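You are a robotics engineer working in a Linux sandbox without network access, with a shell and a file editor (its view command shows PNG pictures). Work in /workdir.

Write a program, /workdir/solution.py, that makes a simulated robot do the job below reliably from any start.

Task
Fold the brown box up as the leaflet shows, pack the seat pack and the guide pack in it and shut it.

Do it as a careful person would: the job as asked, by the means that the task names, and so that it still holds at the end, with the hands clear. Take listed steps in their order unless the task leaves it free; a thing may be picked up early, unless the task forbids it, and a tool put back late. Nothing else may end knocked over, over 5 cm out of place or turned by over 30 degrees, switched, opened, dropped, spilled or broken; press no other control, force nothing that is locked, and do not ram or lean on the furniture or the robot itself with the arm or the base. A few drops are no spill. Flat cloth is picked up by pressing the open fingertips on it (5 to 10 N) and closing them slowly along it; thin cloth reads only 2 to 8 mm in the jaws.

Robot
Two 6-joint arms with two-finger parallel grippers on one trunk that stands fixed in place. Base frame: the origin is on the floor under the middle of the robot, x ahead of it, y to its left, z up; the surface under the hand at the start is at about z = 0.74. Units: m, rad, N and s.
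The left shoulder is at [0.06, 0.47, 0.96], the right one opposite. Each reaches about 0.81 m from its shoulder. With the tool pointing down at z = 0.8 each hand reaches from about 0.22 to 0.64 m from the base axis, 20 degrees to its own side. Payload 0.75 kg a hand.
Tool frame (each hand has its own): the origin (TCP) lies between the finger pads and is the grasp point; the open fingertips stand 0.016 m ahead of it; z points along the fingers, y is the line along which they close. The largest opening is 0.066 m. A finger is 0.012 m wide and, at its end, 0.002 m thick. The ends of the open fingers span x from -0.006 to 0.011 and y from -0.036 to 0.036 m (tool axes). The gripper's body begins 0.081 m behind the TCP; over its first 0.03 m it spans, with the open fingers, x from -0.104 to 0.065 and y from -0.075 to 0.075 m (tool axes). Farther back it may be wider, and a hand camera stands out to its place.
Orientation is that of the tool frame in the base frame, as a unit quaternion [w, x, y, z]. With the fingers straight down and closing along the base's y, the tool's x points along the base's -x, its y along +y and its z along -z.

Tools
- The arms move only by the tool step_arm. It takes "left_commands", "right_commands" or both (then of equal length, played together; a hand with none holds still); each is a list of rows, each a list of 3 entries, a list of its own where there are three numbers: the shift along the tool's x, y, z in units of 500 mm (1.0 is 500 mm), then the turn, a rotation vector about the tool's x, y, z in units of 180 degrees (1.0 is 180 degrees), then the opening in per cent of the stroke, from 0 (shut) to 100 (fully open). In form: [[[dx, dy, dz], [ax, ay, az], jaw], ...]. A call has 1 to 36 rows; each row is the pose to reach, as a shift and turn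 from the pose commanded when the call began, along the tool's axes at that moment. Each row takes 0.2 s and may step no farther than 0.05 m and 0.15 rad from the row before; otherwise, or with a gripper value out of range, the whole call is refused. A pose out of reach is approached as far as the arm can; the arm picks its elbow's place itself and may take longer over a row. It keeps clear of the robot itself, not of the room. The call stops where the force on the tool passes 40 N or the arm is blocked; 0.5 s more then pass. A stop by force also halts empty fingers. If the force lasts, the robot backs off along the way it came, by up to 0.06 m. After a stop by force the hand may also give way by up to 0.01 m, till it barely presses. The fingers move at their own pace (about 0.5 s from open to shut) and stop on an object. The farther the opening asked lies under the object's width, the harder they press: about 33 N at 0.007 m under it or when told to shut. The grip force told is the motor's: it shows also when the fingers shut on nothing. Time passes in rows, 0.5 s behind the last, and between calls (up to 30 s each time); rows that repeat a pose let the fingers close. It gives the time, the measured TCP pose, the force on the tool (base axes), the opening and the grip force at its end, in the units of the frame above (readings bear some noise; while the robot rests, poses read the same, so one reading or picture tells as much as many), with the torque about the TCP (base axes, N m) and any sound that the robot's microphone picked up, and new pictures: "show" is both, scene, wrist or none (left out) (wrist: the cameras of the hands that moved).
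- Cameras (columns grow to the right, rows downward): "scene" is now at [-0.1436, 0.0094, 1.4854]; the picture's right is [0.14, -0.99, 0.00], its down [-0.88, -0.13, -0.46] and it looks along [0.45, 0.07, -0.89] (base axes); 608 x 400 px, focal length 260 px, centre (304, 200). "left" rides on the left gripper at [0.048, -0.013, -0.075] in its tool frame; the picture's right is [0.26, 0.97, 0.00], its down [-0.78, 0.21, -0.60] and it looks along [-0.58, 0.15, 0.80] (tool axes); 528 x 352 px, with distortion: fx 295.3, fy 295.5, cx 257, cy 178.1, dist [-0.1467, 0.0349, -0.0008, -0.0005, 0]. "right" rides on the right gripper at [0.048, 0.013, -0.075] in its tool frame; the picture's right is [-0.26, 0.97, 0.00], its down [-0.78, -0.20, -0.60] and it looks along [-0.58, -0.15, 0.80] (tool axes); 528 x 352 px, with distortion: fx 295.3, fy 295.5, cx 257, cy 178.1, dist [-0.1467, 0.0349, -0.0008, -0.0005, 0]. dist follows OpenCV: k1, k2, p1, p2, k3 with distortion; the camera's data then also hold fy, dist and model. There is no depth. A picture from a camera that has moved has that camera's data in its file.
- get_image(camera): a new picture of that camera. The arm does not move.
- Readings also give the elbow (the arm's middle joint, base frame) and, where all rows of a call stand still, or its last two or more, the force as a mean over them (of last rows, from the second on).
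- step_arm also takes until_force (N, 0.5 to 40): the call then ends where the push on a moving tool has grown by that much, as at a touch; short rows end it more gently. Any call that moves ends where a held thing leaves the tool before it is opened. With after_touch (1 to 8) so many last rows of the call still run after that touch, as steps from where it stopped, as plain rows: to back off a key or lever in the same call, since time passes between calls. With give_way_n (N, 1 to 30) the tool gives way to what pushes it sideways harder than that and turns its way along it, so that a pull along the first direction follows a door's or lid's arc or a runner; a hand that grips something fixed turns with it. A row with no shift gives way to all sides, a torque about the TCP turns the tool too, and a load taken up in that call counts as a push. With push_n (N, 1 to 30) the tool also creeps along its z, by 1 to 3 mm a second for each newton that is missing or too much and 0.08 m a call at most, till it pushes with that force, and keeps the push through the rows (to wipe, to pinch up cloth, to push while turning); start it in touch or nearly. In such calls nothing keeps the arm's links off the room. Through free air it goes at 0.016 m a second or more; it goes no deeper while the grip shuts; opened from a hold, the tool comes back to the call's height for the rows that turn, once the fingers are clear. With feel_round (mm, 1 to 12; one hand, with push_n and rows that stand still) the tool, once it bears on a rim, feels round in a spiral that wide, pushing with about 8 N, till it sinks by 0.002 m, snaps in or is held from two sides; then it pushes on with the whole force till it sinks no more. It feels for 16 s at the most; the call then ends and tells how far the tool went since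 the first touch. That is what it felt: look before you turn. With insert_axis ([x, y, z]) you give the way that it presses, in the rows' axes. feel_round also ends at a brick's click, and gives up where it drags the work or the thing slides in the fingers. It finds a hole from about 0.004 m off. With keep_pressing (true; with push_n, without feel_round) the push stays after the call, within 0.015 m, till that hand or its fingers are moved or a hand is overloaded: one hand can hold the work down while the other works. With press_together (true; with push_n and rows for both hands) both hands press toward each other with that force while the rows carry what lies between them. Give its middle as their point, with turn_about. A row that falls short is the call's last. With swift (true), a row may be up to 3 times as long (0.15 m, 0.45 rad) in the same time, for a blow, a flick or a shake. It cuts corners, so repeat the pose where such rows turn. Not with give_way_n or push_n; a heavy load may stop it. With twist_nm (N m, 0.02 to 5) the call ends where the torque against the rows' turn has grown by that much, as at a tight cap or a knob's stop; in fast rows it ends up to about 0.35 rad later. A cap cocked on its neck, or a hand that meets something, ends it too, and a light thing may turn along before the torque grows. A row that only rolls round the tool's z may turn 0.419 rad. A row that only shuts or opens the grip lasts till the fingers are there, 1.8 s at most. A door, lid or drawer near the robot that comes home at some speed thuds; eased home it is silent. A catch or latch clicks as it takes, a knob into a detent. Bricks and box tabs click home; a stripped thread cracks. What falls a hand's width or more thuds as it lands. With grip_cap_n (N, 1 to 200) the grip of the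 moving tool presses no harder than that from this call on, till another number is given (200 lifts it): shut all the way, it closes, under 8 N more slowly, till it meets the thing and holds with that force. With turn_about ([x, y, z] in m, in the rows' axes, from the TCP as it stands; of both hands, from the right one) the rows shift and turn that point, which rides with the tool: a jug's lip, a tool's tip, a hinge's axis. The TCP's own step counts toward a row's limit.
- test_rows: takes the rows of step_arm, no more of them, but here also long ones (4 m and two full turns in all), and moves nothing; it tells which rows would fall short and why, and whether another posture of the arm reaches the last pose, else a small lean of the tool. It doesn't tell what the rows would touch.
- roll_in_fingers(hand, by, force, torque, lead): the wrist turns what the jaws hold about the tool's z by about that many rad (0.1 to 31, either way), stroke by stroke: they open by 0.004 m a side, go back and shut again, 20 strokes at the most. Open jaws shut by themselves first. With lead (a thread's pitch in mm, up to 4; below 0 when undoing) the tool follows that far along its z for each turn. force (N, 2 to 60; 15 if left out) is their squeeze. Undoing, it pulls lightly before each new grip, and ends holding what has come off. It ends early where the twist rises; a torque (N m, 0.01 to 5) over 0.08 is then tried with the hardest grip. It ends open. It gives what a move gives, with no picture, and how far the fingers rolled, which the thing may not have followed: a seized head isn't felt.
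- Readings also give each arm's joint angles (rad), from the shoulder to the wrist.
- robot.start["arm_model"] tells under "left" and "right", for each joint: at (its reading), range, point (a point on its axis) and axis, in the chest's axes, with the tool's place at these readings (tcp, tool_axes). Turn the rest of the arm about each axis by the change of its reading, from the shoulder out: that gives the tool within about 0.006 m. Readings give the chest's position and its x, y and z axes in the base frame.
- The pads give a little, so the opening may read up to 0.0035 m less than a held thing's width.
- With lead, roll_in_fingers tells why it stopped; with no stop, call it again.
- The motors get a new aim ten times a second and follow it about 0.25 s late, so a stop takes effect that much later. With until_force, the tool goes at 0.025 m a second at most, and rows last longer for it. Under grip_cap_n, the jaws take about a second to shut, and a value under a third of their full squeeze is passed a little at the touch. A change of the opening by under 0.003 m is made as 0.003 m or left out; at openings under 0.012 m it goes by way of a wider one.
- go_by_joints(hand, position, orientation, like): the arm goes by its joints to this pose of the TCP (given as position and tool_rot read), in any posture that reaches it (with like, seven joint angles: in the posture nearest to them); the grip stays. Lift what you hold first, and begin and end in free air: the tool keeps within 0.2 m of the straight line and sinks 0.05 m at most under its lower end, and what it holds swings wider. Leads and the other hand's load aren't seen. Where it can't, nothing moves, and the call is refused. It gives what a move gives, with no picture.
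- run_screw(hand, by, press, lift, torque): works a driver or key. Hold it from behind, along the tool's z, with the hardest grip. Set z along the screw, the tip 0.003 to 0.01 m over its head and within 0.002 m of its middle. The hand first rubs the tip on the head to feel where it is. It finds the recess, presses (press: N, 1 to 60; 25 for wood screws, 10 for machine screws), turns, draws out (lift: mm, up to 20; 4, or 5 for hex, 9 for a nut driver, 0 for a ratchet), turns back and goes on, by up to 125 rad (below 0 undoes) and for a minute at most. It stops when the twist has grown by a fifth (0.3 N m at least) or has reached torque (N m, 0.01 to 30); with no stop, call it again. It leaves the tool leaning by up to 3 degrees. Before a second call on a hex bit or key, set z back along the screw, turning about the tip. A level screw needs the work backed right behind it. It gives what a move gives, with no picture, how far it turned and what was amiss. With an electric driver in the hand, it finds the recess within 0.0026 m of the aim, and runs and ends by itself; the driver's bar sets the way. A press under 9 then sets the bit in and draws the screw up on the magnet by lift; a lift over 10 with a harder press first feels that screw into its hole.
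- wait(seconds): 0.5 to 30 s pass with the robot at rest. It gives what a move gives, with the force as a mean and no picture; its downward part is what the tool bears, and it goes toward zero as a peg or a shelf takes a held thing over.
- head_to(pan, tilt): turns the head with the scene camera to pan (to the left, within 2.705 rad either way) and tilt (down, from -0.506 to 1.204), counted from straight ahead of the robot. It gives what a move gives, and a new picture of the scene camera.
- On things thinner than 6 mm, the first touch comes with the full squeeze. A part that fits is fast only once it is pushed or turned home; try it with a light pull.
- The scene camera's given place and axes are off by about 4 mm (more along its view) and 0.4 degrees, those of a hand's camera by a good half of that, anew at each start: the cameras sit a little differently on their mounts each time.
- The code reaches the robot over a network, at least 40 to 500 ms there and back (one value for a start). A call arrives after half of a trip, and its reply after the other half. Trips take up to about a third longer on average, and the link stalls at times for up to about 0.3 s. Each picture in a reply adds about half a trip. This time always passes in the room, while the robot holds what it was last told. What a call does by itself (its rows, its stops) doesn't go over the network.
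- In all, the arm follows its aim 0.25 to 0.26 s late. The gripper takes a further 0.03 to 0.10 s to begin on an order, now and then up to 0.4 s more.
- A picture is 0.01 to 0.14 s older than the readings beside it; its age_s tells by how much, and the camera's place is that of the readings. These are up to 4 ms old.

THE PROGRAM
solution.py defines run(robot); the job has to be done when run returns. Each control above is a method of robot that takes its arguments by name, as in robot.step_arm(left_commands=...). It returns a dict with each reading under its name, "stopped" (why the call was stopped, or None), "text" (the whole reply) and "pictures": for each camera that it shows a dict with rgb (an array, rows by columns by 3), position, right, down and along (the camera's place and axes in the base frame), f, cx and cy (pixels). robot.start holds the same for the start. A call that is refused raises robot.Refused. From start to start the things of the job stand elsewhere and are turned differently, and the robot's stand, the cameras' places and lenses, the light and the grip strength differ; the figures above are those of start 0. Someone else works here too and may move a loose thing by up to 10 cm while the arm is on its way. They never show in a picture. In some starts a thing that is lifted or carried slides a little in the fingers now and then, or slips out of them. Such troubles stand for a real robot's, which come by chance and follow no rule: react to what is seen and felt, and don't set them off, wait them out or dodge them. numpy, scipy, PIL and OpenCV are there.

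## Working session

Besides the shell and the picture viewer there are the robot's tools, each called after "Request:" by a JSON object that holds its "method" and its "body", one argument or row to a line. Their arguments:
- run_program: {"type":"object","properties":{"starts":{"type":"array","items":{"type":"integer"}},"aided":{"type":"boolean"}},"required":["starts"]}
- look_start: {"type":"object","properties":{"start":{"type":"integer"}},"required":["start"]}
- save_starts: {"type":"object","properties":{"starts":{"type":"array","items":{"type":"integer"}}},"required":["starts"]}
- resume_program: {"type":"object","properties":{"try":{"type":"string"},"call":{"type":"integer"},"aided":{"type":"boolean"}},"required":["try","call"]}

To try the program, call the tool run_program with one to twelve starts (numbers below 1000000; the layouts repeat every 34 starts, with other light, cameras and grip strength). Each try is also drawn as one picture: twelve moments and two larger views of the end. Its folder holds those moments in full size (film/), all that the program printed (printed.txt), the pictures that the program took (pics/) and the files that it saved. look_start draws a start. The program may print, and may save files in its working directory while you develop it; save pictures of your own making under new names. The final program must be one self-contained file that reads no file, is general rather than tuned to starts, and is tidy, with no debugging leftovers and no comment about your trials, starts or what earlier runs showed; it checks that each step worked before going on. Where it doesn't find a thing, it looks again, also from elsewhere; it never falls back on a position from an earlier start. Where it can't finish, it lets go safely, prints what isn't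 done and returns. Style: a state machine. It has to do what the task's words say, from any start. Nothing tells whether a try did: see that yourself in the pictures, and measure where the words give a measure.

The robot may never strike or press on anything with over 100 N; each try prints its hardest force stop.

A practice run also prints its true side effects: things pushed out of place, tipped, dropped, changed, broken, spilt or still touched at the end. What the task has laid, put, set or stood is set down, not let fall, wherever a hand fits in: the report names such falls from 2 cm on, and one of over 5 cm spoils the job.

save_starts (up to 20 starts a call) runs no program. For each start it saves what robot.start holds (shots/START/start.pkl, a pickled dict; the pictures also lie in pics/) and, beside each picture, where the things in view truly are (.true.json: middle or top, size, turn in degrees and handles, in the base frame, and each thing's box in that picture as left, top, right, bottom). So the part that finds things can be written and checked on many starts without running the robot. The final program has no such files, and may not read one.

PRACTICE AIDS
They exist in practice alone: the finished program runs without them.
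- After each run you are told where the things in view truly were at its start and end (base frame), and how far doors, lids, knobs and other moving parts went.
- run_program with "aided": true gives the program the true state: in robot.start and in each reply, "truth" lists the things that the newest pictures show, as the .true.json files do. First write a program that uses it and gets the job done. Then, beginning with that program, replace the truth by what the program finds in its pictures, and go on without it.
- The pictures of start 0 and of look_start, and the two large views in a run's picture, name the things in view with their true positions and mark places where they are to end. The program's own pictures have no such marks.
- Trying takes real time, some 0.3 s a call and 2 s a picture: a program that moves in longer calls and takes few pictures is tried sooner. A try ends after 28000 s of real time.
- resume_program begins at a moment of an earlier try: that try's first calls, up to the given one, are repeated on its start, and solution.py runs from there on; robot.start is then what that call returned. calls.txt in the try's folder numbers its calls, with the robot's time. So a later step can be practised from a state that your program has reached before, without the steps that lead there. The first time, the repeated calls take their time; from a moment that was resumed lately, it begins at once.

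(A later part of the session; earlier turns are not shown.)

```bash
cd /workdir; ls; ls dev dev/x; cat dev/lib0.py; cat dev/lib1.py
```

```text
__pycache__
dev
pics
runs
shots
solution.py
start0
dev:
cal17.pkl
calib.py
dry.py
exp.py
geo.py
half.npy
lagp.py
lib0.py
lib1.py
mk.sh
model.py
mont.py
ops.py
poses.npy
view.py
vis0.py
wr.py
x

dev/x:
e1.py
e10.py
e11.py
e12.py
e13.py
e14.py
e15.py
e16.py
e17.py
e18.py
e19.py
e2.py
e20.py
e21.py
e22.py
e3.py
e4.py
e5.py
e6.py
e7.py
e8.py
e9.py
import numpy as np, cv2, time, json, pickle, os
from scipy.spatial.transform import Rotation as Rot
def qR(q): return Rot.from_quat([q[1],q[2],q[3],q[0]]).as_matrix()
def Rq(R):
    q=Rot.from_matrix(R).as_quat(); return [float(q[3]),float(q[0]),float(q[1]),float(q[2])]
def unit(v):
    v=np.array(v,float); return v/np.linalg.norm(v)
def frame(z,x):
    z=unit(z); x=np.array(x,float); x=unit(x-z*(x@z)); return np.column_stack([x,np.cross(z,x),z])
CAM={'left':(np.array([0.048,-0.013,-0.075]),np.array([[0.26,0.97,0.0],[-0.78,0.21,-0.60],[-0.58,0.15,0.80]])),
     'right':(np.array([0.048,0.013,-0.075]),np.array([[-0.26,0.97,0.0],[-0.78,-0.20,-0.60],[-0.58,-0.15,0.80]]))}
def cam_pose(hand,pos,along,down):
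    along=unit(along); down=np.array(down,float); down=unit(down-along*(down@along)); right=np.cross(down,along)
    W=np.array([right,down,along])
    R=W.T@CAM[hand][1]
    u,s,vt=np.linalg.svd(R); R=u@vt
    return np.array(pos)-R@CAM[hand][0],R
HANDS=('left','right')
class Log:
    """wraps the robot: records calls and replies"""
    def __init__(s,robot):
        s.robot=robot; s.start=robot.start; s.Refused=robot.Refused; s.f=open('log.pkl','wb'); s.n=0; s.tag=''
        pickle.dump(('start',{},robot.start,''),s.f); s.f.flush()
    def __getattr__(s,name):
        fn=getattr(s.robot,name)
        def call(**k):
            r=fn(**k); s.n+=1
            pickle.dump((name,k,r,s.tag),s.f); s.f.flush()
            return r
        return call
class Bot:
    def __init__(s,robot):
        s.r=Log(robot); s.last=robot.start
        s.cmd={h:s.meas(h) for h in HANDS}; s.jaw={h:100. for h in HANDS}
    def meas(s,h): return np.array(s.last[h+'_position']),qR(s.last[h+'_tool_rot'])
    def go(s,h,p,R,**k):
        s.last=s.r.go_by_joints(hand=h,position=[float(v) for v in p],orientation=Rq(R),**k); s.cmd[h]=(np.array(p,float),R); return s.last
    def rows(s,paths,**k):
        """paths: hand -> list of (p,R,jaw), absolute, one per row"""
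        n=max(len(v) for v in paths.values())
        for a in range(0,n,36):
            kw=dict(k); new={}
            for h,P in paths.items():
                P=(list(P)+[P[-1]]*(n-len(P)))[a:a+36]
                p0,R0=s.cmd[h]
                kw[h+'_commands']=[[(R0.T@(p-p0)/0.5).tolist(),(Rot.from_matrix(R0.T@R).as_rotvec()/np.pi).tolist(),float(j)] for p,R,j in P]
                new[h]=P[-1]
            s.last=s.r.step_arm(**kw)
            for h,(p,R,j) in new.items(): s.cmd[h]=(np.array(p,float),R); s.jaw[h]=j
            if s.last['stopped']: print('STOP',s.last['stopped']); break
        return s.last
    def line(s,h,p,R=None,jaw=None,step=0.03,turn=0.12,start=None):
        p0,R0,j0=start or (*s.cmd[h],s.jaw[h])
        p=np.array(p,float); R=R0 if R is None else R; jaw=j0 if jaw is None else jaw
        rv=Rot.from_matrix(R0.T@R).as_rotvec()
        n=max(1,int(np.ceil(max(np.linalg.norm(p-p0)/step,np.linalg.norm(rv)/turn))))
        return [(p0+(p-p0)*i/n,R0@Rot.from_rotvec(rv*i/n).as_matrix(),j0+(jaw-j0)*i/n) for i in range(1,n+1)]
    def move(s,h,p,R=None,jaw=None,step=0.03,turn=0.12,**k):
        return s.rows({h:s.line(h,p,R,jaw,step,turn)},**k)
    def rep(s,h,tag=''):
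        p,R=s.meas(h); pc,Rc=s.cmd[h]
        print(tag,h,'t',s.last['time_s'],'p',p.round(4),'meas-cmd mm',((p-pc)*1e3).round(1),'deg',np.degrees(Rot.from_matrix(R@Rc.T).as_rotvec()).round(1),'F',s.last[h+'_contact_force'],'M',s.last[h+'_moment'],'w',s.last[h+'_width'])
def Rz(a): return Rot.from_euler('z',a,degrees=True).as_matrix()
def Rx(a): return Rot.from_euler('x',a,degrees=True).as_matrix()
def Ry(a): return Rot.from_euler('y',a,degrees=True).as_matrix()
DOWN=frame([0,0,-1],[-1,0,0])
np.set_printoptions(suppress=True,linewidth=200)
IDX=[0,1,3,4,5,6]
def wrap(a): return (a+np.pi)%(2*np.pi)-np.pi
class Kin:
    def __init__(s,start,h):
        m=start['arm_model'][h]; o=np.array(start['chest position']); A=np.array(start['chest axes']).T
        s.at=np.array(m['at'])[IDX]; s.lim=np.array(m['range'])[IDX]
        s.pt=np.array(m['point'])[IDX]@A.T+o; s.ax=np.array([unit(a) for a in np.array(m['axis'])[IDX]@A.T])
        s.tcp=A@m['tcp']+o; u,_,vt=np.linalg.svd(A@np.array(m['tool_axes']).T); s.R=u@vt
        p,R,J,P=s.fk(np.zeros(6)); A=J[3:].T; up=A[0]*np.sign(A[0][2])
        s.B=frame(up,np.cross(A[1],up)); s.sg=np.sign([A[0]@up,1,A[2]@A[1],A[3]@up,A[4]@A[1],A[5]@up])
        s.o=P[1]; s.hand=R.T@(p-P[4]); s.R0=s.B.T@R; e=s.B.T@(P[2]-P[1])
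        s.l1=np.linalg.norm(e); s.bend=np.arctan2(e[0],e[2]); s.l2=np.linalg.norm(P[4]-P[2])
    def fk(s,q):
        R=np.eye(3); t=np.zeros(3); P=[];A=[]
        for j in range(6):
            p=R@s.pt[j]+t; a=R@s.ax[j]; P.append(p);A.append(a)
            Rj=cv2.Rodrigues(a*(q[j]-s.at[j]))[0]; R=Rj@R; t=Rj@(t-p)+p
        p=R@s.tcp+t; P=np.array(P);A=np.array(A)
        return p,R@s.R,np.vstack([np.cross(A,p-P).T,A.T]),P
    def sols(s,p,R):
        w=s.B.T@(p-R@s.hand-s.o); r=np.hypot(w[0],w[1]); d=np.hypot(r,w[2]); miss=max(0,d-s.l1-s.l2); d-=miss
        a=np.arctan2(w[1],w[0]); t=np.arctan2(r,w[2])
        u=t-np.arccos(np.clip((s.l1**2+d*d-s.l2**2)/(2*s.l1*d),-1,1)); f=t+np.arccos(np.clip((s.l2**2+d*d-s.l1**2)/(2*s.l2*d),-1,1))
        M=cv2.Rodrigues(np.array([0,-f,0]))[0]@cv2.Rodrigues(np.array([0,0,-a]))[0]@s.B.T@R@s.R0.T
        b=np.arccos(np.clip(M[2,2],-1,1)); x=np.arctan2(M[1,2],M[0,2]); y=np.arctan2(M[2,1],-M[2,0])
        return [wrap(np.array([a,u-s.bend,f-u+s.bend,x+k,b*(-1 if k else 1),y+k]))*s.sg for k in (0,np.pi)],miss
    def ik(s,p,R,q):
        S,miss=s.sols(p,R); q=min(S,key=lambda c:np.abs(wrap(c-q)).sum()) if q is not None else min(S,key=lambda c:abs(c[3])+9*(abs(c[5])>3))
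        return q,miss+0.2*np.maximum(np.maximum(s.lim[:,0]-q,q-s.lim[:,1]),0).sum()
def quiet():
    import sys
    sys.stdout.flush(); sys.stdout=open('out.txt','w',buffering=1)
import re
KP=np.array([135.,215.,220.,30.,68.,20.])
PRESS=np.array([1,.2,.5,1,1,1])
TIP=np.array([0.003,0,0.0172])
def rv(R): return cv2.Rodrigues(R)[0].ravel()
def ex(v): return cv2.Rodrigues(np.array(v,float))[0]
class Short(Exception): pass
def six(F): return np.r_[F,np.zeros(6-len(F))]
class Arm:
    def __init__(s,start,h):
        s.h=h; s.K=Kin(start,h); s.dq=np.zeros(6); s.read(start); s.cmd=(s.p,s.R); s.jaw=100.
        s.lo=np.radians([-.25,.0,-.2,-.3,-.3,-.4]); s.hi=np.radians([.25,.5,.8,.3,.35,.4]); s.side=np.zeros(6); s.goal=s.q; s.F=np.zeros(3)
    def read(s,r):
        h=s.h; s.p=np.array(r[h+'_position']); s.R=qR(r[h+'_tool_rot']); s.width=r[h+'_width']; s.grip=r[h+'_gripper_force']
        q=np.array(r[h+'_joint angles'])[IDX]; p,R,J,_=s.K.fk(q)
        W=np.r_[[1/1e-4]*3,[1/1.5e-3]*3]; A=np.vstack([J*W[:,None],np.eye(6)/1e-3])
        s.q=q+np.linalg.lstsq(A,np.r_[W*np.r_[s.p-p,rv(s.R@R.T)],np.zeros(6)],rcond=None)[0]
    def pose(s,q=None):
        """true pose, origin at the middle of the fingertips"""
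        p,R,_,_=s.K.fk((s.q if q is None else q)+s.dq); return p+R@TIP,R
    def solve(s,p,R,q=None):
        q,e=s.K.ik(p-R@TIP,R,None if q is None else q+s.dq); return q-s.dq,e
    def ease(s,p,R,far=1.12):
        """lean the hand toward its shoulder till the wrist is in easy reach"""
        for i in range(60):
            w=p-R@(TIP+s.K.hand)-s.K.o
            if s.solve(p,R)[0][1]<far and np.linalg.norm(w)<.58: break
            R=ex(unit(np.cross(R[:,2],w))*.015)@R
        return R
    def band(s,q):
        """middle and half width of the lag that friction and sag leave in each joint"""
        hi=s.hi.copy(); hi[1]+=0.077*(s.K.l1*np.sin(q[1]+s.K.bend)+s.K.l2*np.sin(q[1]+q[2])); return (s.lo+hi)/2,(hi-s.lo)/2
    def lag(s): return s.q-s.K.ik(*s.cmd,s.q)[0]
    def force(s):
        """force that the tip exerts, from the joint lag beyond mid-friction"""
        p,R,J,_=s.K.fk(s.q+s.dq); Jt=J[:3]+np.cross(J[3:].T,R@TIP).T
        mid,half=s.band(s.q); e=s.lag()-mid; w=1/(half*KP)
        return np.linalg.lstsq(Jt.T*w[:,None],-e*KP*w,rcond=None)[0]
class Rig:
    def __init__(s,robot):
        s.r=Log(robot); s.last=robot.start; s.arm={h:Arm(robot.start,h) for h in HANDS}; s.truth={}; s.heard=[]; s.take(robot.start)
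    def take(s,r):
        s.heard+=[l for l in r.get('text','').split('\n') if re.search('sound|heard|click|microph|thud',l)]
        if 'left_position' in r:
            s.last=r
            for a in s.arm.values(): a.read(r)
        s.truth={t['name'].replace('brown box ',''):t for t in r.get('truth',[])}
        return r
    def go(s,h,p,R,seed=None):
        a=s.arm[h]; q,e=a.solve(p,R,seed)
        if e>1e-3: raise Short('unreachable %s %.3f'%(h,e))
        pc,Rc,_,_=a.K.fk(q-a.band(q)[0]); like=np.insert(q,2,0.)
        for i in range(3):
            r=s.take(s.r.go_by_joints(hand=h,position=pc.tolist(),orientation=Rq(Rc),like=like.tolist()))
            if not r['stopped']: break
            print('go stopped',r['stopped'])
            if 'left the tool' not in r['stopped']: a.cmd=(a.p,a.R); a.goal=a.q; a.F=np.zeros(3); raise Short(r['stopped'])
        a.cmd=(pc,Rc); a.goal=q; a.side=np.zeros(6); a.F=np.zeros(3)
    def play(s,paths,learn=False,**k):
        """paths: hand -> list of (p,R,jaw,F): true tip pose, opening in per cent, force to exert"""
        n=max(len(v) for v in paths.values()); C={}
        for h,P in paths.items():
            a=s.arm[h]; q=a.q if learn or not a.F.any() else a.goal; out=[]; q0=a.q
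            for p,R,jaw,F in list(P)+[P[-1]]*(n-len(P)):
                q2,e=a.solve(p,R,q)
                if e>1e-3: raise Short('unreachable %s %.3f q %s p %s row %d'%(h,e,q2.round(2),p.round(3),len(out)))
                a.side=np.clip((q2-q)/np.radians(0.3),-1,1)*PRESS if F[2]<-7 else np.clip(a.side+(q2-q)/np.radians(0.12),-1,1); q=q2
                pt,Rt,J,_=a.K.fk(q+a.dq); Jt=J[:3]+np.cross(J[3:].T,Rt@TIP).T
                mid,half=a.band(q); qc=q-mid+a.side*half+np.vstack([Jt,J[3:]]).T@six(F)/KP
                out.append((*a.K.fk(qc)[:2],jaw))
            a.goal=q; a.F=six(F); C[h]=(out,q-q0)
        rows={h:[] for h in C}; prev={h:(*s.arm[h].cmd,s.arm[h].jaw) for h in C}
        for i in range(n):
            m=max(int(max(np.linalg.norm(C[h][0][i][0]-prev[h][0])/0.049,np.linalg.norm(rv(C[h][0][i][1]@prev[h][1].T))/0.148))+1 for h in C)
            for h in C:
                (p0,R0,j0),(p,R,j)=prev[h],C[h][0][i]
                rows[h]+=[(p0+(p-p0)*t/m,ex(rv(R@R0.T)*t/m)@R0,j) for t in range(1,m+1)]; prev[h]=(p,R,j)
        for o in HANDS:
            if o not in rows and s.arm[o].F.any(): rows[o]=[(*s.arm[o].cmd,s.arm[o].jaw)]*len(rows[h])
        i=0; again=0
        while i<len(rows[h]):
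            kw=dict(k); n=min(36,len(rows[h])-i)
            for o in rows:
                a=s.arm[o]; p0,R0=a.cmd; P=rows[o][i:i+n]
                if o not in C and not again: continue
                kw[o+'_commands']=[[(R0.T@(p-p0)/0.5).tolist(),(rv(R0.T@R)/np.pi).tolist(),float(j)] for p,R,j in P]
                a.cmd=P[-1][:2]; a.jaw=P[-1][2]
            r=s.take(s.r.step_arm(**kw)); i+=n
            if r['stopped'] or 'out of reach' in r['text']:
                for o in (HANDS if r['stopped'] else C): a=s.arm[o]; a.cmd=(a.p,a.R)
                m=re.search(r'in row (\d+).*left the tool',r['stopped'] or '')
                if m and again<4:
                    again+=1; i=max(i-n,i-n+int(m[1])-2); print('left',end=' ')
                    for o in rows: p,R,j=rows[o][i]; p0,R0=s.arm[o].cmd; rows[o].insert(i,((p+p0)/2,ex(rv(R@R0.T)/2)@R0,j))
                    continue
                for o in (HANDS if r['stopped'] else C): a=s.arm[o]; a.goal=a.q; a.F=np.zeros(6); a.side=np.zeros(6)
                raise Short(str(r['stopped'])+' '+' '.join(l for l in r['text'].split('\n') if 'out of reach' in l))
        if learn:
            for h in C:
                a=s.arm[h]; e=a.lag()
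                for j in range(6):
                    if abs(C[h][1][j])>np.radians(.6) and abs(a.side[j])==1 and a.side[j]*C[h][1][j]>0 and (j not in(3,5) or abs(a.q[4])>.5):
                        b=a.lo if a.side[j]>0 else a.hi; mid,half=a.band(a.q); b[j]+=0.3*np.clip(e[j]-mid[j]+a.side[j]*half[j],-.005,.005)
        return r
    def track(s,h,rows,off,chunk=3,gain=.7,lim=.02,**k):
        '''play the rows a few at a time; off, the lead over them, takes up what the tip lags'''
        for i in range(0,len(rows),chunk):
            P=rows[i:i+chunk]; s.play({h:[(p+off,R,j,F) for p,R,j,F in P]},**k)
            off+=gain*(P[-1][0]-s.arm[h].pose()[0]); off*=min(1,lim/(np.linalg.norm(off)+1e-9))
    def line(s,h,p,R=None,jaw=None,F=(0,0,0),step=0.02,turn=0.1,start=None,hold=0):
        a=s.arm[h]; p0,R0,j0,F0=start or (*a.pose(a.goal),a.jaw,a.F)
        p=np.array(p,float); R=R0 if R is None else R; jaw=j0 if jaw is None else jaw; F=six(F); F0=six(F0)
        w=rv(R@R0.T); n=max(1,int(np.ceil(max(np.linalg.norm(p-p0)/step,np.linalg.norm(w)/turn,np.linalg.norm(F-F0)/4))))
        return [(p0+(p-p0)*i/n,ex(w*i/n)@R0,jaw,F0+(F-F0)*i/n) for i in list(range(1,n+1))+[n]*hold]
    def move(s,h,p,R=None,jaw=None,F=(0,0,0),step=0.02,turn=0.1,learn=False,hold=0,**k):
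        return s.play({h:s.line(h,p,R,jaw,F,step,turn,hold=hold)},learn=learn,**k)
    def swing(s,h,p,R,jaw=None,start=None):
        a=s.arm[h]; q0=a.solve(*start[:2])[0] if start else a.goal; q1,e=a.solve(p,R)
        if e>1e-3: raise Short('unreachable %s %.3f'%(h,e))
        n=int(max(np.abs(q1-q0).max()/.12,np.linalg.norm(p-a.pose(q0)[0])/.035))+1
        return [(*a.pose(q0+(q1-q0)*i/n),a.jaw if jaw is None else jaw,np.zeros(3)) for i in range(1,n+1)]
    def travel(s,h,p,R,jaw=None,up=.83,out=.13,**k):
        """up, out to the hand's own side, turn there, and back in"""
        a=s.arm[h]; p0,R0=a.pose(a.goal); sg=1 if h=='left' else -1
        hi=lambda x:np.array([x[0],x[1],max(x[2],up)]); rows=s.line(h,hi(p0),R0)
        if np.abs(a.solve(p,R)[0]-a.goal)[3:].max()>.5:
            far=lambda x:np.array([x[0],sg*max(sg*x[1],out+.05),max(x[2],up+.04)])
            rows+=s.line(h,far(p0),R0,start=rows[-1],step=.035); rows+=s.swing(h,far(p),R,jaw,start=rows[-1])
        rows+=s.line(h,hi(p),R,jaw,start=rows[-1],step=.035); rows+=s.line(h,p,R,jaw,start=rows[-1])
        return s.play({h:rows},**k)
    def look(s,cam): return s.take(s.r.get_image(camera=cam))['pictures'][cam]
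    def wait(s,t): s.take(s.r.wait(seconds=t))
def lean(az,tilt,roll):
    """fingers pointing down and by tilt toward azimuth az; roll: azimuth of the tool's -x when upright"""
    a=np.radians(az); return ex(np.radians(tilt)*np.array([np.sin(a),-np.cos(a),0]))@Rz(roll)@DOWN
```

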